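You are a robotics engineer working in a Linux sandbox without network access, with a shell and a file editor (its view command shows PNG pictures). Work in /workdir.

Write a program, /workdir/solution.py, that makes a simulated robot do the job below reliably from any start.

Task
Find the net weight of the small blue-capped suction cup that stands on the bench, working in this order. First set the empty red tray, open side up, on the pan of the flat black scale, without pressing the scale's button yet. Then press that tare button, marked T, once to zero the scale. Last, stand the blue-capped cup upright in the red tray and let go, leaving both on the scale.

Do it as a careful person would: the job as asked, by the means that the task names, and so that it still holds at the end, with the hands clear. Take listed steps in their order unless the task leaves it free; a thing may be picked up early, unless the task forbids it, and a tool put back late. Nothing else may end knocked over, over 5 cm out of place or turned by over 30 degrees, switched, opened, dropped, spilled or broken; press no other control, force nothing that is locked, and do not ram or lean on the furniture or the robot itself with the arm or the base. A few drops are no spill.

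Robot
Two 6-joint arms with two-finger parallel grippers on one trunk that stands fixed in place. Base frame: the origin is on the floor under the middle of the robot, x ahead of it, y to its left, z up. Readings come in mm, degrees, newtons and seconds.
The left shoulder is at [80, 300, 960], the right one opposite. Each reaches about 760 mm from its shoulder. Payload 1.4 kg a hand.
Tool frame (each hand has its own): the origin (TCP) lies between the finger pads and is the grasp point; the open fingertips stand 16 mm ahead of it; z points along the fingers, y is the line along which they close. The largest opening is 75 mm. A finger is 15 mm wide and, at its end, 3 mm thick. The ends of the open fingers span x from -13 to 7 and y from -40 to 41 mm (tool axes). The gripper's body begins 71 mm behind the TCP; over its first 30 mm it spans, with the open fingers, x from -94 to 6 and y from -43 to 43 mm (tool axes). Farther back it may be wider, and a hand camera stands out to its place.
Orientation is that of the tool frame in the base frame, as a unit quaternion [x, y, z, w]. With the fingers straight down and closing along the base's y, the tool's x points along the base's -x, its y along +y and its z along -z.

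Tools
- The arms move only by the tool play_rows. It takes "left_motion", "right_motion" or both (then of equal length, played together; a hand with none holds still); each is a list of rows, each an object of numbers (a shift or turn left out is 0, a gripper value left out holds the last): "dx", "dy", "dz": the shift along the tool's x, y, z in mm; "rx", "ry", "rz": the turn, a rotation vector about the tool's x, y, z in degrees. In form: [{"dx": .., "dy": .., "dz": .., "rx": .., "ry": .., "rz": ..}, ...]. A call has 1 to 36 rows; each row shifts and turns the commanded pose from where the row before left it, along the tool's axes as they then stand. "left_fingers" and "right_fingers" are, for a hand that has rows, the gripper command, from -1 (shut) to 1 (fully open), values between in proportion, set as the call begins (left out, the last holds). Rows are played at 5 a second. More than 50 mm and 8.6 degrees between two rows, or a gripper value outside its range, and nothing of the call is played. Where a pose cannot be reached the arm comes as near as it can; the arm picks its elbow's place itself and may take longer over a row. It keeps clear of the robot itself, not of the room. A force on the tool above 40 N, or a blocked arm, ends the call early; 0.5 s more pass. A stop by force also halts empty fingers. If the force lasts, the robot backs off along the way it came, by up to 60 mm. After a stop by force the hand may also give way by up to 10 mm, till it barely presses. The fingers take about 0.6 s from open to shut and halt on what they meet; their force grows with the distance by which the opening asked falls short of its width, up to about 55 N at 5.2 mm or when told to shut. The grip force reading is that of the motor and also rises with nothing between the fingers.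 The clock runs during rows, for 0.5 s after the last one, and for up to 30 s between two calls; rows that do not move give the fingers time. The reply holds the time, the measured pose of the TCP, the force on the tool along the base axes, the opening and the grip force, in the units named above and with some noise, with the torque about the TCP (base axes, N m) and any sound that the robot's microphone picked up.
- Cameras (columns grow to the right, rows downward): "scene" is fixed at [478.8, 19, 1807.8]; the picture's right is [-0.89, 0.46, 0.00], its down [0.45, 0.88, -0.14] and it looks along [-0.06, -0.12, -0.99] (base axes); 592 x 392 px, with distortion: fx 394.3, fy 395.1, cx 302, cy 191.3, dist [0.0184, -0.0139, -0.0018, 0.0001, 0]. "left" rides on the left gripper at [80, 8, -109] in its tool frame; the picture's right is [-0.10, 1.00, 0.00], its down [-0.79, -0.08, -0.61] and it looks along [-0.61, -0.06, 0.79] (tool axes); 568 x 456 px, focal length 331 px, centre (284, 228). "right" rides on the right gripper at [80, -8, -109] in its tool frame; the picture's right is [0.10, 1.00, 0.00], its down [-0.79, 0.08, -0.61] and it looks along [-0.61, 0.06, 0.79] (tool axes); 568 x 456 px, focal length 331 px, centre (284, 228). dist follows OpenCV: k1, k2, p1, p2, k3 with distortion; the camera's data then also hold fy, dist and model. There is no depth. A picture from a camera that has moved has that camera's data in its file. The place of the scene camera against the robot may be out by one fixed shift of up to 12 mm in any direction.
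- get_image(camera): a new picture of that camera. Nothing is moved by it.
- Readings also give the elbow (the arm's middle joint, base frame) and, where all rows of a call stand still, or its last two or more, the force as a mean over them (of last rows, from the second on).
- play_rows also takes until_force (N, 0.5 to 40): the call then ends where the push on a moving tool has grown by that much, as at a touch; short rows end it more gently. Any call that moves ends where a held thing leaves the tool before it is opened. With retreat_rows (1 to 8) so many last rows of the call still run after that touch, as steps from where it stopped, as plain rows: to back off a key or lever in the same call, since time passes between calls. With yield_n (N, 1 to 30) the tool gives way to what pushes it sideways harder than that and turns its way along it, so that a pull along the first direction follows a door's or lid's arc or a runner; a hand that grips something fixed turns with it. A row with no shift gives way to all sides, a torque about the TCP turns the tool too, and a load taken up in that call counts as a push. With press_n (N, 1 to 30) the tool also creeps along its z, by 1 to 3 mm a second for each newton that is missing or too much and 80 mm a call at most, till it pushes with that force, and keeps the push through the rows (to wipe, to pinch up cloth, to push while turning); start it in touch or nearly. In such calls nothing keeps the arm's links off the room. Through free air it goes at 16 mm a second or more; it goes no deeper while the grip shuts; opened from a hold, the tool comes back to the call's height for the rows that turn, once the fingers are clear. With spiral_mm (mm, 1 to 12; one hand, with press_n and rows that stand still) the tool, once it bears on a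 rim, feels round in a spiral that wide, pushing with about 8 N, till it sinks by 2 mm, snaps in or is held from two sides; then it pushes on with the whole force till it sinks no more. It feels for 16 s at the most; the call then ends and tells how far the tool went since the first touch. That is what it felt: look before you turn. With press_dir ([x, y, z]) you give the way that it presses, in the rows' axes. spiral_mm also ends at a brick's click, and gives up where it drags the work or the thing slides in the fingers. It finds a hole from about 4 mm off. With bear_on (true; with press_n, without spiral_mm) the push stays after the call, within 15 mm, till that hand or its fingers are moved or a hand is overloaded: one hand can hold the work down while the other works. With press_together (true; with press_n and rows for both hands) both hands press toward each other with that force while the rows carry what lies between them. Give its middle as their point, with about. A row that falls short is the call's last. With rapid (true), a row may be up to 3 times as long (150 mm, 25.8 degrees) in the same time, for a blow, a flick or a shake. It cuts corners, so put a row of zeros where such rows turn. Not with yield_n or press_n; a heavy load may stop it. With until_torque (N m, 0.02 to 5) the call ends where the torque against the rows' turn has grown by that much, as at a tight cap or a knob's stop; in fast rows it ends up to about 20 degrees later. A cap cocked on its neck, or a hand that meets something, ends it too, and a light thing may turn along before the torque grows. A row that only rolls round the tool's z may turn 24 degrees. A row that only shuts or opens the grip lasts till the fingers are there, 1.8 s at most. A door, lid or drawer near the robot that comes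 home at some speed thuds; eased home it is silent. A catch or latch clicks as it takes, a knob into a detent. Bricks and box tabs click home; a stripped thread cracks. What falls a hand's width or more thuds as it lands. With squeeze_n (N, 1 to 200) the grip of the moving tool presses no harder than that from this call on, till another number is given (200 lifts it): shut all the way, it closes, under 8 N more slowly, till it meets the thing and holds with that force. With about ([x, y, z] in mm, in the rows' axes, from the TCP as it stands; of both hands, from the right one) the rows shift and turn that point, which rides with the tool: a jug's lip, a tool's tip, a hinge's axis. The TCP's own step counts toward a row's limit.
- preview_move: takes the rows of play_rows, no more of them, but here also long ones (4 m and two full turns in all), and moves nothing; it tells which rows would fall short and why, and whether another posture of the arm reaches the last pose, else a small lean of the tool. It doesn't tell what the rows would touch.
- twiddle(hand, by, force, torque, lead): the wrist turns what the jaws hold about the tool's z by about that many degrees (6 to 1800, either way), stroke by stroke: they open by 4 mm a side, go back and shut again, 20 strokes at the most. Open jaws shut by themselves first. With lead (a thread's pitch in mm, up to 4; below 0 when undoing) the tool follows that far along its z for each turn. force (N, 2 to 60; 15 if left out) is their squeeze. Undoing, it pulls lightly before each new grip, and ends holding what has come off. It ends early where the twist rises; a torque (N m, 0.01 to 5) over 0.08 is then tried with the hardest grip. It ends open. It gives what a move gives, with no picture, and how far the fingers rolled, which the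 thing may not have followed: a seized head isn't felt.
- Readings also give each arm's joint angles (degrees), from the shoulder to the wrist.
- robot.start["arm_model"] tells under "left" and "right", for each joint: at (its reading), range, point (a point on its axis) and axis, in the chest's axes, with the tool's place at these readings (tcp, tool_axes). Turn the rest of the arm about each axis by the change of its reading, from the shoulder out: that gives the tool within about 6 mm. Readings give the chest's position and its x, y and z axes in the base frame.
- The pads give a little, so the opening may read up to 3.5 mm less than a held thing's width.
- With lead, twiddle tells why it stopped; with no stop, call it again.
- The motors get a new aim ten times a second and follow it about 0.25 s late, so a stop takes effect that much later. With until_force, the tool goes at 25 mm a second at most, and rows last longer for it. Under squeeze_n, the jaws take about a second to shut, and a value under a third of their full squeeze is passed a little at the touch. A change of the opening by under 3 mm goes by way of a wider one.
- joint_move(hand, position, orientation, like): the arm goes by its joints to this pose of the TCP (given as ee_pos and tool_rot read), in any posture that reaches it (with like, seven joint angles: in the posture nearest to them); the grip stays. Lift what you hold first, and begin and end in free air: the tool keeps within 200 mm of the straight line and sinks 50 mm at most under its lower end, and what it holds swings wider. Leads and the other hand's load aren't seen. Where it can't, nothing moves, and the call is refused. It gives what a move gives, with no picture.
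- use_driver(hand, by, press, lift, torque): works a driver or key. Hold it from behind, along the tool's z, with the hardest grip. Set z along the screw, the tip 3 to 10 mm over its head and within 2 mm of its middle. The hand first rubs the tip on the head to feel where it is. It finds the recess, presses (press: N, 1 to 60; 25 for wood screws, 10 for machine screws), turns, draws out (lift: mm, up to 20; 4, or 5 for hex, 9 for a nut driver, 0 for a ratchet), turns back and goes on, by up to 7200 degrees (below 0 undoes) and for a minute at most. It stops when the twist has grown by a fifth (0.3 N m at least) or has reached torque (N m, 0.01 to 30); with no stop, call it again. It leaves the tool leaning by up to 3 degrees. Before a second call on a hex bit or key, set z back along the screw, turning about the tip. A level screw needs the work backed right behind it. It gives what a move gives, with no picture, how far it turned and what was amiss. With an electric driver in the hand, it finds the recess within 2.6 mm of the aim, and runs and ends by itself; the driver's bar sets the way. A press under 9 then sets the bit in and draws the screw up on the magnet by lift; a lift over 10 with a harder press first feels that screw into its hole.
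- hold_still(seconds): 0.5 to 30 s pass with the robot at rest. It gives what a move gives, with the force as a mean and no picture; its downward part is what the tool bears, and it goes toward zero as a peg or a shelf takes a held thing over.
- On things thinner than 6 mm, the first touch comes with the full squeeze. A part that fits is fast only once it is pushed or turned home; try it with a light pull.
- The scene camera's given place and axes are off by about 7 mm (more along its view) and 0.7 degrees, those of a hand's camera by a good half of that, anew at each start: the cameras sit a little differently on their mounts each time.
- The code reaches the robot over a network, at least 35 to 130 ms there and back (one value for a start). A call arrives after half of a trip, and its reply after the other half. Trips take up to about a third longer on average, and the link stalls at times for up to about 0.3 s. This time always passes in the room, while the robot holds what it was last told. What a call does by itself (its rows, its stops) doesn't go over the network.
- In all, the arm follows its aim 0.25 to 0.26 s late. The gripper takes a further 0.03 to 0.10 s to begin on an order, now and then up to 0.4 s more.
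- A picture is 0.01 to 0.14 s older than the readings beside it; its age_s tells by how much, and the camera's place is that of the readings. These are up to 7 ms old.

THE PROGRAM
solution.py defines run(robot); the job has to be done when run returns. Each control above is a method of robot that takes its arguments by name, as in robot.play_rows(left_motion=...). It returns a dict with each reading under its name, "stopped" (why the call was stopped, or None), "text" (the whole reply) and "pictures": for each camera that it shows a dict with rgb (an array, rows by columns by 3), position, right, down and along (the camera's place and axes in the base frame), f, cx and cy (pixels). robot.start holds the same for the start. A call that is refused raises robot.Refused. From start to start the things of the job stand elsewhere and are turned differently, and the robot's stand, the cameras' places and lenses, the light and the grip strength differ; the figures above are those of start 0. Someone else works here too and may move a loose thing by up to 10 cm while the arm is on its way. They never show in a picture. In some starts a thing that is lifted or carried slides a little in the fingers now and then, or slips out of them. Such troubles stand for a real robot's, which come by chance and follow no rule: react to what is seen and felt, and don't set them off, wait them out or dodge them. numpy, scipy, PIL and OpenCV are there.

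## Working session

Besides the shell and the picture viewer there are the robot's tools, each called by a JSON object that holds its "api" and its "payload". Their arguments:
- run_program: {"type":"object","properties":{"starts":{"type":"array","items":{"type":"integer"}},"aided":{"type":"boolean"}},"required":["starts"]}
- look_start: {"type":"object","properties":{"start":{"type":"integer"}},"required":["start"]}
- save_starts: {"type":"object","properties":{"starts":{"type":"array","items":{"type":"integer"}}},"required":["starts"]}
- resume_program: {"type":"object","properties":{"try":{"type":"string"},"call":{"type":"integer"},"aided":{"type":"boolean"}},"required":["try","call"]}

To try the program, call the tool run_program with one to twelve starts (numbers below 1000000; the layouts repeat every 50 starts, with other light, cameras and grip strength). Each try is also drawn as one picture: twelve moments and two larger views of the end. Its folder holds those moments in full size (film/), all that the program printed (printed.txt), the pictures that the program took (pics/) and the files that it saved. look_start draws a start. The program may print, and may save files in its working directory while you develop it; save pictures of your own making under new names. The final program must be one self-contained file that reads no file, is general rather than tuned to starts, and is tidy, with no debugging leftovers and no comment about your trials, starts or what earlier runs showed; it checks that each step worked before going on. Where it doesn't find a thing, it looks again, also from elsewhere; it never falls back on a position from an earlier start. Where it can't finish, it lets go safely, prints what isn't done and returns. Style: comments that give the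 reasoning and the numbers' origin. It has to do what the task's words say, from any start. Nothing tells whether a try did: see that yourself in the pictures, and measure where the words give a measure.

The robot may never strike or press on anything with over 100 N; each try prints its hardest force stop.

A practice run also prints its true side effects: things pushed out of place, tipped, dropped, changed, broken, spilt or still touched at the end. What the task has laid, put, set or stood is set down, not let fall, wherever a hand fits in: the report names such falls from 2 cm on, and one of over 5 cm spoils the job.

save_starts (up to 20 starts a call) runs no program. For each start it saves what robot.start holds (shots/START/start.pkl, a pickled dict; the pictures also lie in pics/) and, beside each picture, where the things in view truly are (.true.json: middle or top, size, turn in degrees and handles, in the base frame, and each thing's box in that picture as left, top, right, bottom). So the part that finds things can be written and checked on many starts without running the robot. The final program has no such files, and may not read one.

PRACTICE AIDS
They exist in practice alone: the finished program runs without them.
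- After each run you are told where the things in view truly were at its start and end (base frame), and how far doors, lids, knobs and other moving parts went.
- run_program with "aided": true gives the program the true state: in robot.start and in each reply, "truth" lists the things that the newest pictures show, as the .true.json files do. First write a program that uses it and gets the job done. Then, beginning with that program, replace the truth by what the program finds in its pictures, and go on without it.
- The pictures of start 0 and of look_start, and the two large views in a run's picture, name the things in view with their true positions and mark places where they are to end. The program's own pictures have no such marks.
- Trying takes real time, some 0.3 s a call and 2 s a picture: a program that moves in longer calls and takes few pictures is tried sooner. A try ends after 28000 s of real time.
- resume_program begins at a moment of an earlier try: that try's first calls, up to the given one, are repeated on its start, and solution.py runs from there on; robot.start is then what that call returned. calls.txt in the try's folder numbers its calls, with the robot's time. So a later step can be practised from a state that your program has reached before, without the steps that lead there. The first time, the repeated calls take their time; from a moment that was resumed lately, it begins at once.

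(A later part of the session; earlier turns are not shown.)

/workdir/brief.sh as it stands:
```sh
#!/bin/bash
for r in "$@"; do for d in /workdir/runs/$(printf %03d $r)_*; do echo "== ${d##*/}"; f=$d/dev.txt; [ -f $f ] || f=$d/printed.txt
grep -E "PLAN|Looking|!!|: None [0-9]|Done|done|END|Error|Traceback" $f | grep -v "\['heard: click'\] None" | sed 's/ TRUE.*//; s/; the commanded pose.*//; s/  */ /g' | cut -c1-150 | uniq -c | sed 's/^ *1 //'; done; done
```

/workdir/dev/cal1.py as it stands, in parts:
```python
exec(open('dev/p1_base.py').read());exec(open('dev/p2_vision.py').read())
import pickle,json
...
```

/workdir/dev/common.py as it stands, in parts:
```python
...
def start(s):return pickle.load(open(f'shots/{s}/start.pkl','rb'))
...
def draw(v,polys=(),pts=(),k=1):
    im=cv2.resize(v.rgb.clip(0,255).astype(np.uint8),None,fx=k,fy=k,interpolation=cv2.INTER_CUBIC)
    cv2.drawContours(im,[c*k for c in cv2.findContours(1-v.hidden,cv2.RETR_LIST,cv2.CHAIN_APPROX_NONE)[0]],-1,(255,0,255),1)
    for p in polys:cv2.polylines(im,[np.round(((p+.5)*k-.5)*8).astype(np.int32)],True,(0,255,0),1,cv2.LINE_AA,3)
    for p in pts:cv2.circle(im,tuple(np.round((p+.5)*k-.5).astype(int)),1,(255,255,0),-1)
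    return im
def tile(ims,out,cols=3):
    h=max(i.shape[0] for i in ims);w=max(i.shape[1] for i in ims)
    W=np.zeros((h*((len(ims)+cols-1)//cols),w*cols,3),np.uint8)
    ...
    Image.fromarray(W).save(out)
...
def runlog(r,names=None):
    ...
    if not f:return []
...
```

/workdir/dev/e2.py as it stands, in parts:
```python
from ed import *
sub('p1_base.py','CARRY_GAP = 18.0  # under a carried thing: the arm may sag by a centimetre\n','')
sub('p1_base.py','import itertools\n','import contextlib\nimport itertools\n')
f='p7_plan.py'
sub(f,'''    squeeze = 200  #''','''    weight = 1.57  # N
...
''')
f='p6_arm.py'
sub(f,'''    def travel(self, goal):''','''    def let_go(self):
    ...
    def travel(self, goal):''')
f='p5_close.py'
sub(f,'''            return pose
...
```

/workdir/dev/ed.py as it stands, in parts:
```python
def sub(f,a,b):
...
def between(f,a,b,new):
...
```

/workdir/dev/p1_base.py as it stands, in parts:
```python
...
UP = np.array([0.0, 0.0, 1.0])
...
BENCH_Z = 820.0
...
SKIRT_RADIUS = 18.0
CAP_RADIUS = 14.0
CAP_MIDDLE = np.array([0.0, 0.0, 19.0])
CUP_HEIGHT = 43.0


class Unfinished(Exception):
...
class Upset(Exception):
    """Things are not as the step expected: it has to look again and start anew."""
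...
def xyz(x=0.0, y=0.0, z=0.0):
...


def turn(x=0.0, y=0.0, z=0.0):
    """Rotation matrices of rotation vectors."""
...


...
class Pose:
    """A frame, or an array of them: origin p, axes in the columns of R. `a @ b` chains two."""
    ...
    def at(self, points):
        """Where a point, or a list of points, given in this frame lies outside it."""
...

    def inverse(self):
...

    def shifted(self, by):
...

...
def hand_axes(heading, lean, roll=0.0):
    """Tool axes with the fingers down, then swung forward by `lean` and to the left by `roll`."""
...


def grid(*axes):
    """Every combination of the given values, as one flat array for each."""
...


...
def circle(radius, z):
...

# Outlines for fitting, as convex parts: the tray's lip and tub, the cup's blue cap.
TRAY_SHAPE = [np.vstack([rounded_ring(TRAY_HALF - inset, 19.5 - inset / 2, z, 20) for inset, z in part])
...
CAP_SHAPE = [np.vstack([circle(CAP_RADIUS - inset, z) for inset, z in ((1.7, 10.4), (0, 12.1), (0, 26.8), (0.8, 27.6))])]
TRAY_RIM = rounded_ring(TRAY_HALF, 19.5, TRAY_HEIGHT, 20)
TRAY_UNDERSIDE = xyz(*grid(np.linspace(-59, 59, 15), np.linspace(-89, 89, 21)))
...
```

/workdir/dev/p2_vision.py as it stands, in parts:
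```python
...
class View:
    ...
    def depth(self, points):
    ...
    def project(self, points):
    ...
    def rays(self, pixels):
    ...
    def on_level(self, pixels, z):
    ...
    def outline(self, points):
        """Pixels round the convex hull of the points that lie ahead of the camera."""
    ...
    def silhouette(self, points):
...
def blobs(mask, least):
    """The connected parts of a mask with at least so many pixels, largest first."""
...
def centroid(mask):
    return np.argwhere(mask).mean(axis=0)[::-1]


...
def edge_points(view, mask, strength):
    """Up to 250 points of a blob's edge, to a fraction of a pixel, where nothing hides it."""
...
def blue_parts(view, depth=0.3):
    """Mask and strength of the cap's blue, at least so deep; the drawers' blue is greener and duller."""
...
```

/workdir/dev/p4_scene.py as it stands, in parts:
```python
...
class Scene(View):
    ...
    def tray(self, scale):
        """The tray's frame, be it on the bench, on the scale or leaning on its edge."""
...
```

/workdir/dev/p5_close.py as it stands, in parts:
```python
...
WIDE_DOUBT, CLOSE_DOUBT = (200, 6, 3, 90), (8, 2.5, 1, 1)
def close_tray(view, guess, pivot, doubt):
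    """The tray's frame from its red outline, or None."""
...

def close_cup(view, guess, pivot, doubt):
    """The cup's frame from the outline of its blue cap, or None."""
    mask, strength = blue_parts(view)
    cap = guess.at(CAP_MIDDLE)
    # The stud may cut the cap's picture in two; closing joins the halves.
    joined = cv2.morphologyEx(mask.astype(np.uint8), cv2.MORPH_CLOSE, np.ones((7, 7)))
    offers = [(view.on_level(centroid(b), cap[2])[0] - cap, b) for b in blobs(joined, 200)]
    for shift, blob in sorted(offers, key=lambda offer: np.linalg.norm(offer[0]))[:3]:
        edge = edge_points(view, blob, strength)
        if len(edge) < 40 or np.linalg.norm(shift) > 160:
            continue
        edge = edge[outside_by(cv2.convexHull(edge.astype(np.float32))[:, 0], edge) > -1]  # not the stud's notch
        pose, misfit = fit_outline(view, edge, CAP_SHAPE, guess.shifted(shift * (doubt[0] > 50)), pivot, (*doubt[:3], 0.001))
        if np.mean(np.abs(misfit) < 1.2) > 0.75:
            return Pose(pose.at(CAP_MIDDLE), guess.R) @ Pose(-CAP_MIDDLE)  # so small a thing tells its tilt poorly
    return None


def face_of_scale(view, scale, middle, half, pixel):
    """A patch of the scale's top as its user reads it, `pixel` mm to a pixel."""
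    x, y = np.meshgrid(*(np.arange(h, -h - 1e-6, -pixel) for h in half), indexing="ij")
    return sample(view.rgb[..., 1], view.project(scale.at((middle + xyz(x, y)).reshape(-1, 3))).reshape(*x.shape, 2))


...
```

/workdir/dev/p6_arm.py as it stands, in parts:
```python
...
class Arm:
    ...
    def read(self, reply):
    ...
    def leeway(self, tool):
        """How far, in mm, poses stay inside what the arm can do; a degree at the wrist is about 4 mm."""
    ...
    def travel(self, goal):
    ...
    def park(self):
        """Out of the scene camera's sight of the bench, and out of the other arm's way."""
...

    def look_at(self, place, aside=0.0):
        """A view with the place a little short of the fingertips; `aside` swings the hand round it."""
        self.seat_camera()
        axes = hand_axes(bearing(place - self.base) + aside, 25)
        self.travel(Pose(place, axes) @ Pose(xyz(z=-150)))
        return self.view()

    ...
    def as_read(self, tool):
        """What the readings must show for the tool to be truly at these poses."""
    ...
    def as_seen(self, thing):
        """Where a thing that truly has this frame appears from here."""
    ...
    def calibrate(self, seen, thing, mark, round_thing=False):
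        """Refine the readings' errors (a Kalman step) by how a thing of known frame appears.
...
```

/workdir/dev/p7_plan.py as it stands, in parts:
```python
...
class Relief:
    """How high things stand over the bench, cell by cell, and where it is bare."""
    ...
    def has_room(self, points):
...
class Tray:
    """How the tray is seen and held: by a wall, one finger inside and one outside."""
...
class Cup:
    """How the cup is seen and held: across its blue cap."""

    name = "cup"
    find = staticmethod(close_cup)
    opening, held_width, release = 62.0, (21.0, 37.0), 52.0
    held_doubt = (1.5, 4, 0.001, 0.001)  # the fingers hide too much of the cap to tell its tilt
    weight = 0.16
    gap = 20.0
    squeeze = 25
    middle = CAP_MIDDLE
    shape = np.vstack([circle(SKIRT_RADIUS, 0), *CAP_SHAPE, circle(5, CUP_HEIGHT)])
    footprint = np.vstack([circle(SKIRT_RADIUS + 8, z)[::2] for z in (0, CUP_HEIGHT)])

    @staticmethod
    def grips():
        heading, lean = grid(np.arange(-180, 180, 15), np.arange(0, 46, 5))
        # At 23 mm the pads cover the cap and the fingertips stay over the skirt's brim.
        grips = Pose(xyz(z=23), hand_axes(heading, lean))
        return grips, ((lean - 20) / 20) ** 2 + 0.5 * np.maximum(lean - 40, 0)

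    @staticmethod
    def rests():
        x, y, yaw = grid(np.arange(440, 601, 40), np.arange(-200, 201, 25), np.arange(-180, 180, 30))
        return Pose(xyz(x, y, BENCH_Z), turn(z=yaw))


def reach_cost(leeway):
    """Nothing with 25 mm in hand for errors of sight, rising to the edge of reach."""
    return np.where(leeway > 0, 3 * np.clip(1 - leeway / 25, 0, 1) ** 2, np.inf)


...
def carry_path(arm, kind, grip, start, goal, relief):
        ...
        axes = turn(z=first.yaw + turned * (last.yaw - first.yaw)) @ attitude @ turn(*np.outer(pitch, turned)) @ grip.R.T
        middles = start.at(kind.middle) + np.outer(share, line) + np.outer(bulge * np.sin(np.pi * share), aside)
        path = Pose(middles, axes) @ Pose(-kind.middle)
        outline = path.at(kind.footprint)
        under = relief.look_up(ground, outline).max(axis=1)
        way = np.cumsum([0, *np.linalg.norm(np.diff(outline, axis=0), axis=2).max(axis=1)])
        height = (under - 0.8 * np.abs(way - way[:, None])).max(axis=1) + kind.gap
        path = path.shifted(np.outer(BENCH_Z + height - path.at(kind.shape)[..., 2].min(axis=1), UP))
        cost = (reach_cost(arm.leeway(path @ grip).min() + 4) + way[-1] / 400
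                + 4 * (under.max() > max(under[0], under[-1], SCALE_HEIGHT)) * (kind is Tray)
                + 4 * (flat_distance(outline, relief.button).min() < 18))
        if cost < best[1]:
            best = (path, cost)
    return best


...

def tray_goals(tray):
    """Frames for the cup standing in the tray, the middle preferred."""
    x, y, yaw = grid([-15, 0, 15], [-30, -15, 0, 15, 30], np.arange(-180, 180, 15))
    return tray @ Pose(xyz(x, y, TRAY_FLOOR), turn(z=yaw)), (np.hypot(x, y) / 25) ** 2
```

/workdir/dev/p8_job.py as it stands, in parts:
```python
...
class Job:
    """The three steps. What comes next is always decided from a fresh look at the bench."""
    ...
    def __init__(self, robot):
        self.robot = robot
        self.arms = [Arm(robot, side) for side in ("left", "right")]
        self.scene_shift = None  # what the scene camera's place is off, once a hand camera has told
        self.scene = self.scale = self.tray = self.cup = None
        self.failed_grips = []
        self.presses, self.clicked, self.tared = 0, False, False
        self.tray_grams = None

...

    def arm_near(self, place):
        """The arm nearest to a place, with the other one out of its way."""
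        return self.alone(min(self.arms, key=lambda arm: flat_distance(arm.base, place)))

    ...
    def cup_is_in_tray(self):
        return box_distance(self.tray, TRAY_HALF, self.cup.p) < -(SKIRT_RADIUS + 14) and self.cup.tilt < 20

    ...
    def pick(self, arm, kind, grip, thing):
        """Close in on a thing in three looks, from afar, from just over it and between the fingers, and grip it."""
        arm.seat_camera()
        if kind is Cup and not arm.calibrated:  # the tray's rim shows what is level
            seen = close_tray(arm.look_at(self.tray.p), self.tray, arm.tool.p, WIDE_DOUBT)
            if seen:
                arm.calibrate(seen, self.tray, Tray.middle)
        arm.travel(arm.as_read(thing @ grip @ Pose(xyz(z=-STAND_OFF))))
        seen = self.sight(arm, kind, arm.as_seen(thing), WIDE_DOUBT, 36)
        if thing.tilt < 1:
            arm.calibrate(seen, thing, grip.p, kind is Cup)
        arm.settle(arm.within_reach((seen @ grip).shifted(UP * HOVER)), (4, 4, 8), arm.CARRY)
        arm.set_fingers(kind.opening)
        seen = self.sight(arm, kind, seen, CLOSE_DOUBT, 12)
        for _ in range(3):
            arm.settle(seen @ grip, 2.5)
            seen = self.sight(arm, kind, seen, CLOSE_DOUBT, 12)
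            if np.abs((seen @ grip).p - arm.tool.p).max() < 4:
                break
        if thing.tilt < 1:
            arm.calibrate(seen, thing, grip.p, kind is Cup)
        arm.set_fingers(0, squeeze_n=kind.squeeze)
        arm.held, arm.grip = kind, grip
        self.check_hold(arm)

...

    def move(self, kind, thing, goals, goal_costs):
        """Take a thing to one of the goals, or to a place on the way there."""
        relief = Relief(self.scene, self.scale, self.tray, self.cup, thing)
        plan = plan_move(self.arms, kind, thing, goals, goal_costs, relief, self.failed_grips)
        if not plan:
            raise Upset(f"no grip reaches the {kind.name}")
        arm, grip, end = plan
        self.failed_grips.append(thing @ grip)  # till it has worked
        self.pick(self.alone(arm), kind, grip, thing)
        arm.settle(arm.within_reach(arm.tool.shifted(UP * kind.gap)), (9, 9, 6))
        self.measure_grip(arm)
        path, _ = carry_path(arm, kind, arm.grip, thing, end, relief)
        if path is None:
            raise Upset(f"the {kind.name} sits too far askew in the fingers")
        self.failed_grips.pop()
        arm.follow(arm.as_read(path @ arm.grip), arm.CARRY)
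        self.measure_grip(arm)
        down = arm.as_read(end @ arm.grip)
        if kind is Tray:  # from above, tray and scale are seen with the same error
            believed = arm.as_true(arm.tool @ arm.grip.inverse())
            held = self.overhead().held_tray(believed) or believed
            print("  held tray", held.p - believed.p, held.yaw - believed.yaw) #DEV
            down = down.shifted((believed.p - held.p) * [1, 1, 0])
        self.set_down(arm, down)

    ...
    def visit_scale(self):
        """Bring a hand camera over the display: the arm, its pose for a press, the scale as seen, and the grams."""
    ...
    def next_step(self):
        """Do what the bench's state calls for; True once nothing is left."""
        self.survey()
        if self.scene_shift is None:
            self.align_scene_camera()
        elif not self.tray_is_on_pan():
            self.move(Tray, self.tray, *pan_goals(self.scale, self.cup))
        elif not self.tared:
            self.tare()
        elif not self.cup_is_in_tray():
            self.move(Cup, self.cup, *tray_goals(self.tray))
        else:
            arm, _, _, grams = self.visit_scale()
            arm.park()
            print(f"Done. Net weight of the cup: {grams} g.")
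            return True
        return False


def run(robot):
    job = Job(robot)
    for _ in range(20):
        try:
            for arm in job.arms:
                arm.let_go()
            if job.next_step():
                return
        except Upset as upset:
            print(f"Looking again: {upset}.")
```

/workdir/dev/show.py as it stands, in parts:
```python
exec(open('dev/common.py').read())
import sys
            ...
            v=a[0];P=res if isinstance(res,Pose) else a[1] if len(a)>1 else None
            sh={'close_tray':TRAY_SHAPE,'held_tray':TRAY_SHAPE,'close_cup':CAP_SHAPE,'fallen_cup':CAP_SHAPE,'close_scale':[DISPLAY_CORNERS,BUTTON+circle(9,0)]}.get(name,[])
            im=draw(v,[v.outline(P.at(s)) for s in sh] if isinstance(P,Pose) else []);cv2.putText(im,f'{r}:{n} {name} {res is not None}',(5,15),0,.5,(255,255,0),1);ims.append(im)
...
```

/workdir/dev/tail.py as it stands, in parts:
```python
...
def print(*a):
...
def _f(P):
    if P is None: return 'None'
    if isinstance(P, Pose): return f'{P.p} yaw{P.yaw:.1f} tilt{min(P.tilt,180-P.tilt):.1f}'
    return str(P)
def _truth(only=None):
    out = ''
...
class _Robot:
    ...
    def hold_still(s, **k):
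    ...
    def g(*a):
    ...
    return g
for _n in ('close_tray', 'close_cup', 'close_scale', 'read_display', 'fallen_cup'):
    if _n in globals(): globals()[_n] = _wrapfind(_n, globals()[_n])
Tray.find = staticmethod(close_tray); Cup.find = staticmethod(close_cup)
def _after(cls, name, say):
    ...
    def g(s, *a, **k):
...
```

View /workdir/pics/a.png

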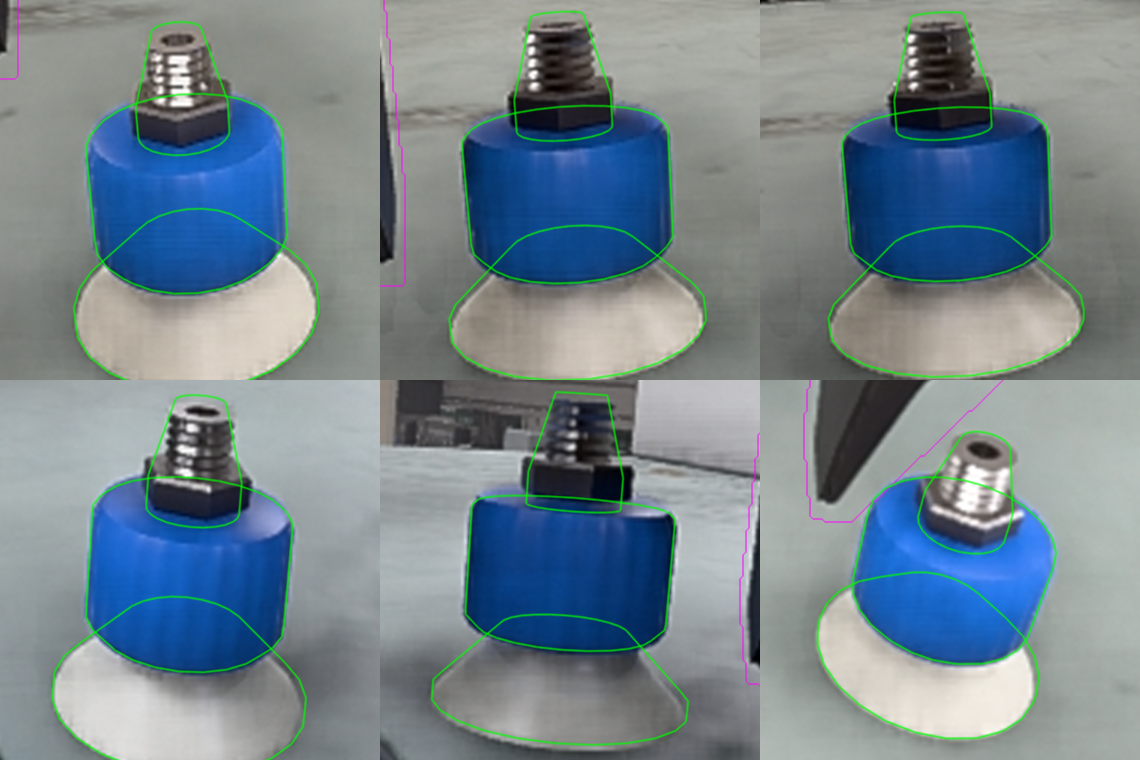

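```bash
cd /workdir/dev; cat > e3.py <<'E'
from ed import *
f='p1_base.py'
sub(f,'''TRAY_RIM = ''','''SKIRT = np.vstack([circle(SKIRT_RADIUS, 0), circle(SKIRT_RADIUS, 1), circle(9, 10.4)])
STUD = np.vstack([circle(7, 27.6), circle(7, 32), circle(4.3, CUP_HEIGHT)])
TRAY_RIM = ''')
sub(f,"the tray's lip and tub, the cup's blue cap.","the tray's lip and tub; the cup's blue cap, white skirt and stud.")
sub(f,"CUP_HEIGHT = 43.0\n","CUP_HEIGHT = 43.0\nLYING_TILT = 97.0  # fallen over, it rests on the skirt's brim and the cap's edge\n")
f='p2_vision.py'
sub(f,'''    return np.argwhere(mask).mean(axis=0)[::-1]
''','''    moments = cv2.moments(mask, True)
    return np.array([moments["m10"], moments["m01"]]) / max(moments["m00"], 1)
''')
f='p5_close.py'
between(f,"def close_cup(","        edge = edge_points(view, blob, strength)",'''def blue_blobs(view, cap):
    """The blue patches within 160 mm of where the cap is expected, nearest first, and the way to each."""
    mask = blue_parts(view)[0].astype(np.uint8)
    # The stud may cut the cap's picture in two; closing joins the halves.
    offers = [(view.on_level(centroid(blob), cap[2])[0] - cap, blob)
              for blob in blobs(cv2.morphologyEx(mask, cv2.MORPH_CLOSE, np.ones((7, 7))), 200)]
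    return sorted((offer for offer in offers if np.linalg.norm(offer[0]) < 160), key=lambda o: np.linalg.norm(o[0]))[:3]


def close_cup(view, guess, pivot, doubt):
    """The frame of the cup, standing or held, from the outline of its blue cap, or None."""
    strength = blue_parts(view)[1]
    for shift, blob in blue_blobs(view, guess.at(CAP_MIDDLE)):
''')
sub(f," or np.linalg.norm(shift) > 160:",":")
sub(f,'''def face_of_scale''','''def match_blue(view, blob, cup):
    """Slide a cup, turned as it is, till its blue covers a blob: its frame, and the share of overlap."""
    for remaining in (2, 1, 0):
        front = SKIRT if cup.inverse().at(view.position)[2] < CAP_MIDDLE[2] else STUD
        blue = view.silhouette(cup.at(CAP_SHAPE[0])) & ~view.silhouette(cup.at(front)) & ~view.hidden
        if not remaining or not blue.any():
            return cup, cv2.countNonZero(blue & blob) / cv2.countNonZero(blue | blob)
        cap = cup.at(CAP_MIDDLE)
        ray = view.rays(view.project(cap) + centroid(blob) - centroid(blue))[0]
        distance = np.linalg.norm(cap - view.position) * np.sqrt(cv2.countNonZero(blue) / cv2.countNonZero(blob))
        cup = cup.shifted(view.position + distance * ray - cap)


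def tipped_cup(view, guess, pivot, doubt):
    """The frame of a cup that is turned like `guess`, so that the skirt may hide part of the cap, or None."""
    cap = guess.at(CAP_MIDDLE)
    for _, blob in blue_blobs(view, cap):
        cup, overlap = match_blue(view, blob, guess)
        if overlap > 0.65:
            # Its size tells its distance to about 4 %; weigh that against the height expected.
            sight = 0.04 * (cup.at(CAP_MIDDLE) - view.position)
            return cup.shifted(sight * sight[2] * (cap - cup.at(CAP_MIDDLE))[2] / (sight[2] ** 2 + doubt[1] ** 2))
    return None


def cup_attitude(looks):
    """How the cup is turned: the attitude whose blue fits best in views from several sides, or None.

    Each look is a view and the frame that the cup would have in it if it stood.
    """
    yaw, tilt = grid(np.arange(-180, 180, 12), [55, 70, 85, LYING_TILT, 125])
    attitudes = turn(z=[0, *yaw]) @ turn(y=[0, *tilt])
    overlaps = []
    for view, standing in looks:
        cups = standing @ Pose(CAP_MIDDLE, attitudes) @ Pose(-CAP_MIDDLE)
        for shift, blob in blue_blobs(view, standing.at(CAP_MIDDLE))[:1]:
            overlaps.append([match_blue(view, blob, cups[i].shifted(shift))[1] for i in range(len(attitudes))])
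    if len(overlaps) < 2:
        return None
    fit = np.mean(overlaps, axis=0)
    print("  attitudes", [([0, *yaw][i] + 0.0, [0, *tilt][i] + 0.0, round(float(fit[i]), 3)) for i in [0, *np.argsort(-fit)[:6]]].__repr__().replace("np.float64", "")) #DEV
    return attitudes[fit.argmax()] if fit.max() > 0.7 else None


def face_of_scale''')
f='p7_plan.py'
sub(f,"np.vstack([circle(SKIRT_RADIUS, 0), *CAP_SHAPE, circle(5, CUP_HEIGHT)])","np.vstack([SKIRT, *CAP_SHAPE, STUD])")
sub(f,'''def reach_cost(''','''class FallenCup(Cup):
    """The cup after a slip has tipped it over: gripped leaning one way, it is stood up by leaning the other."""

    find = staticmethod(tipped_cup)
    opening = 56.0
    footprint = np.vstack([circle(SKIRT_RADIUS + 4, 0)[::2], circle(CAP_RADIUS, CUP_HEIGHT)[::2]])

    @staticmethod
    def grips():
        way, slant = grid([-1, 1], np.arange(20, 146, 5))
        # 6 mm short of the cup's axis, so that the fingertips stay off the ground.
        grips = Pose(xyz(z=20), hand_axes(90 - 90 * way, way * slant)) @ Pose(xyz(z=-6))
        return grips, np.zeros(len(way))

    @classmethod
    def on_bench(cls, tilts):
        x, y, yaw, tilt = grid(np.arange(430, 561, 40), np.arange(-320, 361, 40), np.arange(-180, 180, 20), tilts)
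        frames = Pose(xyz(x, y), turn(z=yaw) @ turn(y=tilt)) @ Pose(-CAP_MIDDLE)
        return frames.shifted(np.outer(BENCH_Z - frames.at(cls.shape)[..., 2].min(axis=1), UP))

    @classmethod
    def rests(cls):
        return cls.on_bench([LYING_TILT])


def reach_cost(''')
sub(f,'''def tray_goals(tray):''','''def standing_goals(relief):
    """Frames for a fallen cup stood up on bare bench. It topples only past 35 degrees, so 20 still rights itself."""
    goals = FallenCup.on_bench([10, 15, 20])
    goals = goals[relief.has_room(goals.at(circle(2.5 * SKIRT_RADIUS, 0)))]
    return goals, (goals.tilt / 15) ** 2


def tray_goals(tray):''')
sub(f,'''        cost = (reach_cost(arm.leeway(path @ grip).min() + 4) + way[-1] / 400
''','''        cost = (reach_cost(arm.leeway(path @ grip).min() + 4) + way[-1] / 400 + (under.mean() + under[-1]) / 40
''')
f='p6_arm.py'
sub(f,'''    def look_at(self, place, aside=0.0):''','''    def look_at(self, place, aside=0.0, lean=25.0):''')
sub(f,"+ aside, 25)","+ aside, lean)")
f='p8_job.py'
sub(f,'''        self.failed_grips = []
''','''        self.failed_grips = []
        self.cup_stands = True  # as far as is known; an upset on the way puts it in doubt
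''')
sub(f,'''    def arm_near(self''','''    def inspect_cup(self):
        """The cup's frame, standing or fallen, from three sides."""
        arm, looks = self.arm_near(self.cup.p), []
        self.level_up(arm)
        for aside, lean in ((-45, 20), (45, 20), (0, 10)):
            looks.append((arm.look_at(self.cup.p, aside, lean), arm.as_seen(self.cup)))
        attitude = cup_attitude(looks)
        if attitude is None:
            raise Upset("the hand camera cannot make out how the cup stands")
        guess = self.cup @ Pose(CAP_MIDDLE, attitude) @ Pose(-CAP_MIDDLE)
        if guess.tilt == LYING_TILT:
            guess = guess.shifted(UP * (self.cup.p[2] - guess.at(Cup.shape)[:, 2].min()))
        return guess

    def level_up(self, arm):
        """Before an arm first works on the cup, which is too small to show what is level, it looks at the tray."""
        if not arm.calibrated:
            seen = close_tray(arm.look_at(self.tray.p), self.tray, arm.tool.p, WIDE_DOUBT)
            if seen:
                arm.calibrate(seen, self.tray, Tray.middle)

    def arm_near(self''')
sub(f,"guess.tilt == LYING_TILT","guess.tilt > 90")
between(f,"        if kind is Cup and not arm.calibrated:","        arm.travel(arm.as_read(thing @ grip",'''        if kind is not Tray:
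            self.level_up(arm)
''')
sub(f," and self.cup.tilt < 20","")
sub(f,'''    def move(self, kind, thing, goals, goal_costs):
        """Take a thing to one of the goals, or to a place on the way there."""
        relief = Relief(self.scene, self.scale, self.tray, self.cup, thing)
''','''    def relief_round(self, thing):
        return Relief(self.scene, self.scale, self.tray, self.cup, thing)

    def move(self, kind, thing, goals, goal_costs):
        """Take a thing to one of the goals, or to a place on the way there."""
        relief = self.relief_round(thing)
''')
between(f,"        elif not self.cup_is_in_tray():","def run(robot)",'''        elif self.cup_stands and not self.cup_is_in_tray():
            self.cup_stands = False
            self.move(Cup, self.cup, *tray_goals(self.tray))
            self.cup_stands = True
        else:
            self.cup = self.inspect_cup()
            self.cup_stands = self.cup.tilt < 1
            if not self.cup_stands:
                self.move(FallenCup, self.cup, *standing_goals(self.relief_round(self.cup)))
            elif self.cup_is_in_tray():
                arm, _, _, grams = self.visit_scale()
                arm.park()
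                print(f"Done. Net weight of the cup: {grams} g.")
                return True
        return False


''')
f='tail.py'
sub(f,"'fallen_cup'","'tipped_cup', 'cup_attitude'")
sub(f,"Cup.find = staticmethod(close_cup)","Cup.find = staticmethod(close_cup); FallenCup.find = staticmethod(tipped_cup)")
sub(f,"    return str(P)\n","    if isinstance(P, np.ndarray) and P.shape == (3, 3): return f'axis {P[:, 2] * 100}'\n    return str(P)\n")
E
python3 e3.py; cd ..; cat > mkres.sh <<'E'
#!/bin/bash
# resume build: the tray is on the scale and tared
cd /workdir
python3 - $1 > dev/res.py <<'P'
import pickle,sys
s=pickle.load(open(f'/workdir/shots/{sys.argv[1]}/start.pkl','rb'))
print(f'''
_MODEL = {s["arm_model"]!r}
_ji = Job.__init__
def _init(s, robot):
    robot.start = dict(robot.start)
    if "left_ee_pos" not in robot.start: robot.start = dict(robot.r.hold_still(seconds=0.5))
    robot.start.setdefault("arm_model", _MODEL)
    _ji(s, robot); s.tared = True; s.cup_stands = False
Job.__init__ = _init
''')
P
cat $2 /dev/null >> dev/res.py; ./mk.sh dev/res.py
E
chmod +x mkres.sh; ./mkres.sh 30
```

```text
1546 solution.py
```

{"api": "resume_program", "payload": {"try": "010_start30", "call": 95, "aided": true}}

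```text
start 30: the program ran to its end; ended at 318 s after 79 calls; force stops 0; side effects: none; picture: runs/011_start30/film.png
truly, at the start (base frame, mm): red hold tray middle [617.0, 51.0, 834.0], turned -150.0 degrees; check scale pan top [548.0, -200.0, 838.0], turned -90.0 degrees; check scale tare button middle [444.0, -255.0, 839.0], slid to -0.0 (shut 0.0, open 2.0); blue-capped suction cup middle [450.0, 104.0, 841.0], turned -91.0 degrees; red hold tray top [617.0, 51.0, 824.0], turned -150.0 degrees; check scale middle [530.0, -200.0, 829.0], turned -90.0 degrees; spares drawer middle [562.0, -132.0, 701.0], slid to 0.0 (shut 0.0, open 340.0)
truly, at the end (base frame, mm): red hold tray middle [552.0, -202.0, 852.0], turned -179.0 degrees; check scale pan top [548.0, -200.0, 838.0], turned -90.0 degrees; check scale tare button middle [444.0, -255.0, 839.0], slid to -0.0 (shut 0.0, open 2.0); blue-capped suction cup middle [554.0, -199.0, 863.0], turned 169.0 degrees; red hold tray top [552.0, -202.0, 842.0], turned -179.0 degrees
truly, parts that move: check scale tare button slides from 0 (shut) to 2 (open) mm: -0 at the start, -0 to 2 on the way, -0 at the end; spares drawer slides from 0 (shut) to 340 (open) mm: 0 at the start, 0 to 0 on the way, 0 at the end; tool drawer slides from 0 (shut) to 340 (open) mm: 0 at the start, 0 to 0 on the way, 0 at the end
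Done. Net weight of the cup: 16 g.
END calls 79 time 317.5
```

```bash
cd /workdir; sed 's/  */ /g' runs/011_start30/dev.txt | grep -v calib | cut -c1-175 | sed -n '7,75p'; ./mkres.sh 18
```

```text
 [7] t181.2 r to [ 203.4 -504.9 1000. ] yaw-27.5 tilt10.0 err[-1. 1.5 -0.3] F[2.5, -1.4, 2.3] w74.7 lw56
SURVEY [8] t181.2 scale [ 533.7 -199. 838. ] yaw-0.3 tilt0.0 (1.85) tray [ 557. -201.6 838. ] yaw0.5 tilt0.0 cup [471.7 46.3 820. ] yaw0.0 tilt0.0 shift [-3.6 -6.6 -0. ] TRUE 
 [9] t184.4 l to [ 203.4 504.7 1000. ] yaw13.8 tilt30.0 err[-4. -1.5 3.4] F[2.2, 1.8, 1.8] w75.1 lw101
 [11] t189.9 l to [427.9 -71.3 973.9] yaw-45.3 tilt25.0 err[-2.3 -3.7 7. ] F[-6.7, 8.3, -3.7] w75.1 lw4
 [12] close_tray: [ 555.8 -190.4 831.9] yaw2.3 tilt2.2 d[-1.2 11.2 -6.1] 0.1s TRUE tray(552,-202,838 y-179 t0)
 [13] t192.4 l to [459.8 96.2 961. ] yaw-76.6 tilt20.0 err[ 1.3 -4.2 -1. ] F[-0.1, -1.7, -1.2] w75.1 lw40
 [15] t196.7 l to [421.8 34.4 961. ] yaw13.4 tilt20.0 err[-3.7 -0.7 2.2] F[-1.4, 1.2, -2.1] w75.1 lw40
 [17] t199.4 l to [449.5 60. 967.7] yaw-31.6 tilt10.0 err[ 0.4 -3.3 6.5] F[4.0, -3.3, 2.3] w75.1 lw5
 attitudes [(0.0, 0.0, 0.502), ((96.0), (97.0), 0.913), ((-84.0), (85.0), 0.875), ((108.0), (97.0), 0.872), ((-72.0), (85.0), 0.861), ((-84.0), (70.0), 0.853), ((-72.0), (70.0
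 [18] cup_attitude: axis [-10.4 98.7 -12.2] 1.4s TRUE cup(467,46,808 y-179 t97)
PLAN cup left grip [-4.9 0. 23.4] yaw-180.0 tilt55.0 end [428.4 77.1 823.1] yaw60.0 tilt10.0 0.7s
 [19] t204.9 l to [457.2 126.5 940. ] yaw-83.0 tilt40.1 err[ 0. -0.5 -0.3] F[7.6, -1.5, 1.5] w75.1 lw92
 [20] tipped_cup: [468.4 38. 832.6] yaw97.0 tilt84.9 d[2.3 4.9 1. ] 0.0s TRUE cup(467,46,808 y-179 t97)
 [21] t207.1 l to [465.6 61.6 870.4] yaw-83.0 tilt40.1 err[-1.3 -1.2 5.2] F[-5.0, 1.1, 1.5] w75.1 lw102
 [22] fingers 56.0 -> 56.1 f0.1 at [464.6 60.9 874.4]
 [23] tipped_cup: [470. 30.5 832.5] yaw97.0 tilt84.9 d[ 1.5 -7.5 -0.1] 0.0s TRUE cup(467,46,808 y-179 t97)
 [24] t211.2 l to [467.1 54.1 835.4] yaw-83.0 tilt40.1 err[ 0.3 -0.9 4.1] F[-0.1, 0.3, 1.8] w56.1 lw109
 [25] t212.3 l to [467.1 54.1 835.4] yaw-83.0 tilt40.1 err[1.6 0. 3.2] F[-0.4, 0.6, 1.1] w56.1 lw109
 [26] t213.5 l to [467.1 54.1 835.4] yaw-83.0 tilt40.1 err[-0.2 -0.5 1.3] F[-3.0, 1.1, 0.4] w56.1 lw109
 [27] tipped_cup: [471.4 21.7 829.6] yaw97.0 tilt84.9 d[ 1.4 -8.8 -2.9] 0.0s TRUE cup(467,46,808 y-179 t97)
 [28] t215.1 l to [468.6 45.3 832.5] yaw-83.0 tilt40.1 err[-2.3 0.9 -0.9] F[-6.2, 3.9, 0.9] w56.1 lw106
 [29] tipped_cup: [471.6 17.8 829. ] yaw97.0 tilt84.9 d[ 0.2 -3.9 -0.7] 0.0s TRUE cup(467,46,808 y-179 t97)
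 [30] t216.4 l to [468.8 41.4 831.8] yaw-83.0 tilt40.1 err[-1. 1.4 -0.3] F[-5.1, 3.2, 1.2] w56.1 lw105
 [31] tipped_cup: [471.8 17.4 829.4] yaw97.0 tilt84.9 d[ 0.2 -0.3 0.4] 0.0s TRUE cup(467,46,808 y-179 t97)
 [32] fingers 0 -> 28.0 f21.8 at [469.4 41.7 831.7]
 [33] t221.4 l to [469.4 41.7 851.7] yaw-82.8 tilt40.0 err[ 0.3 -1. -2. ] F[0.1, 0.9, -3.0] w28.0 lw100
 [34] tipped_cup: [474.3 7.4 845.5] yaw97.2 tilt85.0 d[ 1.7 -9.7 -1.3] 0.0s TRUE cup(468,44,825 y179 t97)
 grip [-7.1 0.5 33.2] believed cup [478.6 4.4 850.3] yaw96.1 tilt82.9 low 832.3
 [35] t227.6 l to [425.7 77. 882.4] yaw-120.0 tilt46.9 err[-1.7 -0.8 -3. ] F[2.7, -3.8, 0.0] w28.1 lw19
 [36] tipped_cup: [424.7 77.1 850.4] yaw60.1 tilt8.4 d[-0. -1.3 4.8] 0.0s TRUE cup(419,79,847 y-158 t10)
 grip [-5.3 1. 28.5] believed cup [425.8 75.5 844.8] yaw60.2 tilt10.2 low 841.6
 [37] t229.1 l to [425.7 78.2 867.5] yaw-120.0 tilt46.9 err[-0. 0.1 2.7] F[2.9, -4.6, -0.7] w28.1 lw29
 [38] t230.5 l to [425.7 78.2 857.5] yaw-120.0 tilt46.9 err[-0.6 -0.6 0.2] F[-1.0, 0.9, 1.3] w28.1 lw36 touch
 [39] fingers 52.0 -> 51.8 f0.0 at [424.3 78.7 858.2]
 [40] t234.3 l to [381.6 104.7 940. ] yaw-120.0 tilt47.4 err[-2.3 1.5 -2.3] F[-3.2, 4.5, -0.5] w51.8 lw3
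 [41] fingers 75.0 -> 74.8 f0.0 at [378.5 106.3 938.4]
 [42] t242.1 l to [ 203.4 504.7 1000. ] yaw27.5 tilt10.0 err[-3.6 -0.4 -0.6] F[1.8, 1.7, 2.2] w74.8 lw56
SURVEY [43] t242.1 scale [ 533.6 -199.2 838. ] yaw-0.2 tilt0.0 (1.85) tray [ 557. -201.6 838. ] yaw0.5 tilt0.0 cup [425.3 78.6 820. ] yaw0.0 tilt0.0 shift [-3.6 -6.6 -0. ] TRU
 [44] t248.0 l to [413. 128.5 961. ] yaw-76.2 tilt20.0 err[ 2.9 -2.6 1.1] F[-4.9, 1.1, -3.0] w74.8 lw87
 [46] t252.3 l to [375.4 66.4 961. ] yaw13.8 tilt20.0 err[-2.5 0.9 0.7] F[-0.8, 2.4, -1.3] w74.8 lw87
 [48] t255.1 l to [403. 92.1 967.7] yaw-31.2 tilt10.0 err[ 0.8 -2.5 1.4] F[-1.6, 0.8, -0.3] w74.8 lw53
 attitudes [(0.0, 0.0, 0.823), (0.0, 0.0, 0.823), ((-36.0), (55.0), 0.656), ((-24.0), (55.0), 0.642), ((144.0), (125.0), 0.642), ((-48.0), (55.0), 0.64), ((156.0), (125.0), 0.
 [49] cup_attitude: axis [ 0. 0. 100.] 1.4s TRUE cup(419,78,820 y-161 t0)
 [50] t260.6 l to [ 203.4 504.7 1000. ] yaw27.5 tilt10.0 err[-2.6 -1.3 0.4] F[3.2, 1.5, 1.6] w74.8 lw56
SURVEY [51] t260.6 scale [ 533.6 -199.1 838. ] yaw-0.1 tilt0.0 (1.86) tray [ 557. -201.6 838. ] yaw0.5 tilt0.0 cup [425.3 78.6 820. ] yaw0.0 tilt0.0 shift [-3.6 -6.6 -0. ] TRU
PLAN cup right grip [ 0. 0. 23.] yaw45.0 tilt20.0 end [ 557. -201.6 842. ] yaw-29.5 tilt0.0 2.5s
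 [52] t269.5 r to [396.3 52.1 943.3] yaw44.4 tilt19.5 err[-1.7 3.5 3.4] F[1.4, 1.8, 1.0] w74.7 lw28
 [53] close_cup: [415. 78.4 822.6] yaw-0.6 tilt1.0 d[-6.1 -0.3 6.1] 0.0s TRUE cup(419,78,820 y-161 t0)
 [54] t271.4 r to [415.3 78.4 880.6] yaw44.4 tilt19.4 err[-0.8 1.4 2.2] F[-9.2, -10.3, -1.9] w74.7 lw23
 [55] fingers 62.0 -> 61.9 f0.1 at [415.4 81.9 880.9]
 [56] close_cup: [414.8 77.9 823.9] yaw-0.6 tilt1.0 d[-0.2 -0.5 1.3] 0.0s TRUE cup(419,78,820 y-161 t0)
 [57] t276.2 r to [415.2 77.8 846.9] yaw44.4 tilt19.4 err[-2.1 0.8 -1.6] F[0.1, 0.9, 2.6] w61.9 lw34
 [58] close_cup: [416. 76.4 823.4] yaw-0.6 tilt1.0 d[ 1.2 -1.5 -0.5] 0.0s TRUE cup(419,78,820 y-161 t0)
 [59] fingers 0 -> 27.5 f22.5 at [413.1 78.6 844.8]
 [60] t281.7 r to [413.1 78.6 864.8] yaw44.4 tilt19.3 err[-0.9 -0.4 -3.5] F[-1.2, -0.5, -1.7] w27.5 lw29
 [61] close_cup: [411.3 78.2 842.1] yaw-0.6 tilt1.4 d[-0.3 0.2 3.8] 0.0s TRUE cup(415,81,836 y-162 t2)
 grip [ 0.4 -0.1 19.2] believed cup [418.2 79. 841. ] yaw0.0 tilt0.9 low 840.7
 [62] t286.4 r to [ 551.2 -201.1 882.3] yaw14.9 tilt19.7 err[-1.8 2.1 0.4] F[0.1, 0.5, -0.1] w27.5 lw40
 [63] close_cup: [ 548.3 -198.7 864. ] yaw-30.1 tilt0.9 d[-0.5 -0.2 0.5] 0.0s TRUE cup(552,-198,861 y169 t1)
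 grip [ 0.8 0.3 18.8] believed cup [ 554.6 -199.6 862.9] yaw-29.4 tilt0.3 low 862.8
 [64] t287.9 r to [ 551.8 -200.9 871.9] yaw14.9 tilt19.7 err[-1. 0.4 2.5] F[1.1, 1.2, 1.6] w27.5 lw43
 [65] t289.3 r to [ 551.8 -200.9 861.9] yaw14.9 tilt19.7 err[-0.7 -0.5 1.2] F[-0.4, 1.2, 1.3] w27.5 lw46 touch
 [66] fingers 52.0 -> 51.8 f0.0 at [ 551.4 -201.1 861.6]
 [67] t292.7 r to [ 551.4 -201.1 940. ] yaw14.8 tilt19.6 err[-0.8 -0.5 0. ] F[-11.6, -2.0, -3.7] w51.8 lw17
 [68] fingers 75.0 -> 74.2 f0.1 at [ 550.5 -201.2 940.4]
 [69] t298.7 r to [ 203.4 -504.9 1000. ] yaw-27.5 tilt10.0 err[-1.1 -0.2 1.2] F[2.5, -2.1, 2.3] w74.2 lw56
SURVEY [70] t298.7 scale [ 533.6 -199.2 838. ] yaw-0.2 tilt0.0 (1.84) tray [ 557. -201.6 838. ] yaw0.5 tilt0.0 cup [ 558.2 -198.3 842. ] yaw0.0 tilt0.0 shift [-3.6 -6.6 -0. ] 
 [71] t304.1 r to [ 515.4 -170. 983. ] yaw-33.5 tilt20.0 err[-0.8 1.6 -0.4] F[-13.1, -5.4, -5.9] w74.2 lw8
 [73] t308.6 r to [ 530. -241.1 983. ] yaw56.5 tilt20.0 err[-0.6 0.7 -1.1] F[-5.5, 0.5, -2.9] w74.2 lw8
1546 solution.py
```

{"api": "resume_program", "payload": {"try": "010_start18", "call": 80, "aided": true}}

```text
start 18: the program ran to its end; ended at 492 s after 158 calls; force stops 0; side effects: blue cup tipped; blue-capped suction cup was let fall 4 cm into its place; picture: runs/012_start18/film.png
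truly, at the start (base frame, mm): red hold tray middle [585.0, 95.0, 834.0], turned 160.0 degrees; check scale pan top [509.0, -200.0, 838.0], turned -90.0 degrees; check scale tare button middle [405.0, -255.0, 839.0], slid to -0.0 (shut 0.0, open 2.0); blue-capped suction cup middle [408.0, 226.0, 841.0], turned 105.0 degrees; red hold tray top [585.0, 95.0, 824.0], turned 160.0 degrees; check scale middle [491.0, -200.0, 829.0], turned -90.0 degrees; spares drawer middle [562.0, -182.0, 701.0], slid to 0.0 (shut 0.0, open 340.0)
truly, at the end (base frame, mm): red hold tray middle [510.0, -203.0, 852.0], turned -180.0 degrees; check scale pan top [509.0, -200.0, 838.0], turned -90.0 degrees; blue-capped suction cup middle [560.0, -189.0, 865.0], turned 90.0 degrees; red hold tray top [510.0, -203.0, 842.0], turned -180.0 degrees; check scale middle [491.0, -200.0, 829.0], turned -90.0 degrees; spares drawer middle [562.0, -182.0, 701.0], slid to 0.0 (shut 0.0, open 340.0); black parts tray middle [861.0, -30.0, 834.0], turned 180.0 degrees
truly, parts that move: check scale tare button slides from 0 (shut) to 2 (open) mm: -0 at the start, -0 to 2 on the way, -0 at the end; spares drawer slides from 0 (shut) to 340 (open) mm: 0 at the start, 0 to 0 on the way, 0 at the end; tool drawer slides from 0 (shut) to 340 (open) mm: 0 at the start, 0 to 0 on the way, 0 at the end
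END calls 158 time 492.0
```

```bash
cd /workdir; sed -i "s/'fallen_cup':CAP_SHAPE/'tipped_cup':[*CAP_SHAPE,SKIRT,STUD]/" dev/show.py; ./brief.sh 12 | head -8; grep attitudes runs/012_start18/dev.txt | head -3; cat > dev/t15.py <<'E'
exec(open('dev/common.py').read())
import sys
ims=[]
def add(v,P,txt):
    c=v.project(P.at(CAP_MIDDLE));d=v.depth(P.at(CAP_MIDDLE));k=3 if d>200 else 2
    im=draw(v,[v.outline(P.at(s)) for s in(SKIRT,STUD,CAP_SHAPE[0])],k=k)
    m=cv2.resize(blue_parts(v)[0].astype(np.uint8),None,fx=k,fy=k,interpolation=0)
    cv2.drawContours(im,cv2.findContours(m,cv2.RETR_LIST,cv2.CHAIN_APPROX_NONE)[0],-1,(255,255,0),1)
    im=cv2.getRectSubPix(im,(290,290),tuple(map(float,c*k)))[::-1,::-1].copy();cv2.putText(im,txt,(5,15),0,.5,(255,255,0),1);ims.append(im)
for spec in sys.argv[1:]:
  r,ns=spec.split(':');ns=list(map(int,ns.split(',')))
  for n,name,a,res,tr in runlog(r,['tipped_cup','cup_attitude','close_cup']):
    if n not in ns:continue
    if name=='cup_attitude':
        A=cup_attitude(a[0]);A=np.eye(3) if A is None else A
        for v,S in a[0]:
            g=S@Pose(CAP_MIDDLE,A)@Pose(-CAP_MIDDLE);add(v,tipped_cup(v,g,0,(200,100)) or g,f'{r}:{n}')
    else:P=globals()[name](*a);add(a[0],P or a[1],f'{r}:{n} {P is not None}')
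tile(ims,'pics/a.png',min(len(ims),4))
E
n=$(grep -m1 cup_attitude runs/012_start18/dev.txt | grep -o '[0-9]*' | head -1); python3 dev/t15.py 11_30:18,20,23,29,34,36 12_18:$n
```

```text
== 012_start18
PLAN cup None 0.7s
Looking again: no grip reaches the cup.
PLAN cup None 0.7s
Looking again: no grip reaches the cup.
PLAN cup None 0.7s
Looking again: no grip reaches the cup.
PLAN cup None 0.7s
  attitudes [(0.0, 0.0, 0.542), ((12.0), (70.0), 0.917), ((24.0), (70.0), 0.893), ((12.0), (85.0), 0.866), ((24.0), (85.0), 0.864), ((-156.0), (125.0), 0.851), ((12.0), (55.0), 0.848)]
  attitudes [(0.0, 0.0, 0.531), ((12.0), (70.0), 0.918), ((24.0), (70.0), 0.902), ((12.0), (85.0), 0.875), ((24.0), (85.0), 0.859), ((-168.0), (125.0), 0.853), ((12.0), (55.0), 0.846)]
  attitudes [(0.0, 0.0, 0.543), ((12.0), (70.0), 0.912), ((24.0), (70.0), 0.895), ((12.0), (85.0), 0.871), ((24.0), (85.0), 0.863), ((-168.0), (125.0), 0.853), ((24.0), (55.0), 0.846)]
  attitudes [(0.0, 0.0, 0.502), ((96.0), (97.0), 0.913), ((-84.0), (85.0), 0.875), ((108.0), (97.0), 0.872), ((-72.0), (85.0), 0.861), ((-84.0), (70.0), 0.853), ((-72.0), (70.0), 0.831)]
  attitudes [(0.0, 0.0, 0.542), ((12.0), (70.0), 0.917), ((24.0), (70.0), 0.893), ((12.0), (85.0), 0.866), ((24.0), (85.0), 0.864), ((-156.0), (125.0), 0.851), ((12.0), (55.0), 0.848)]
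```

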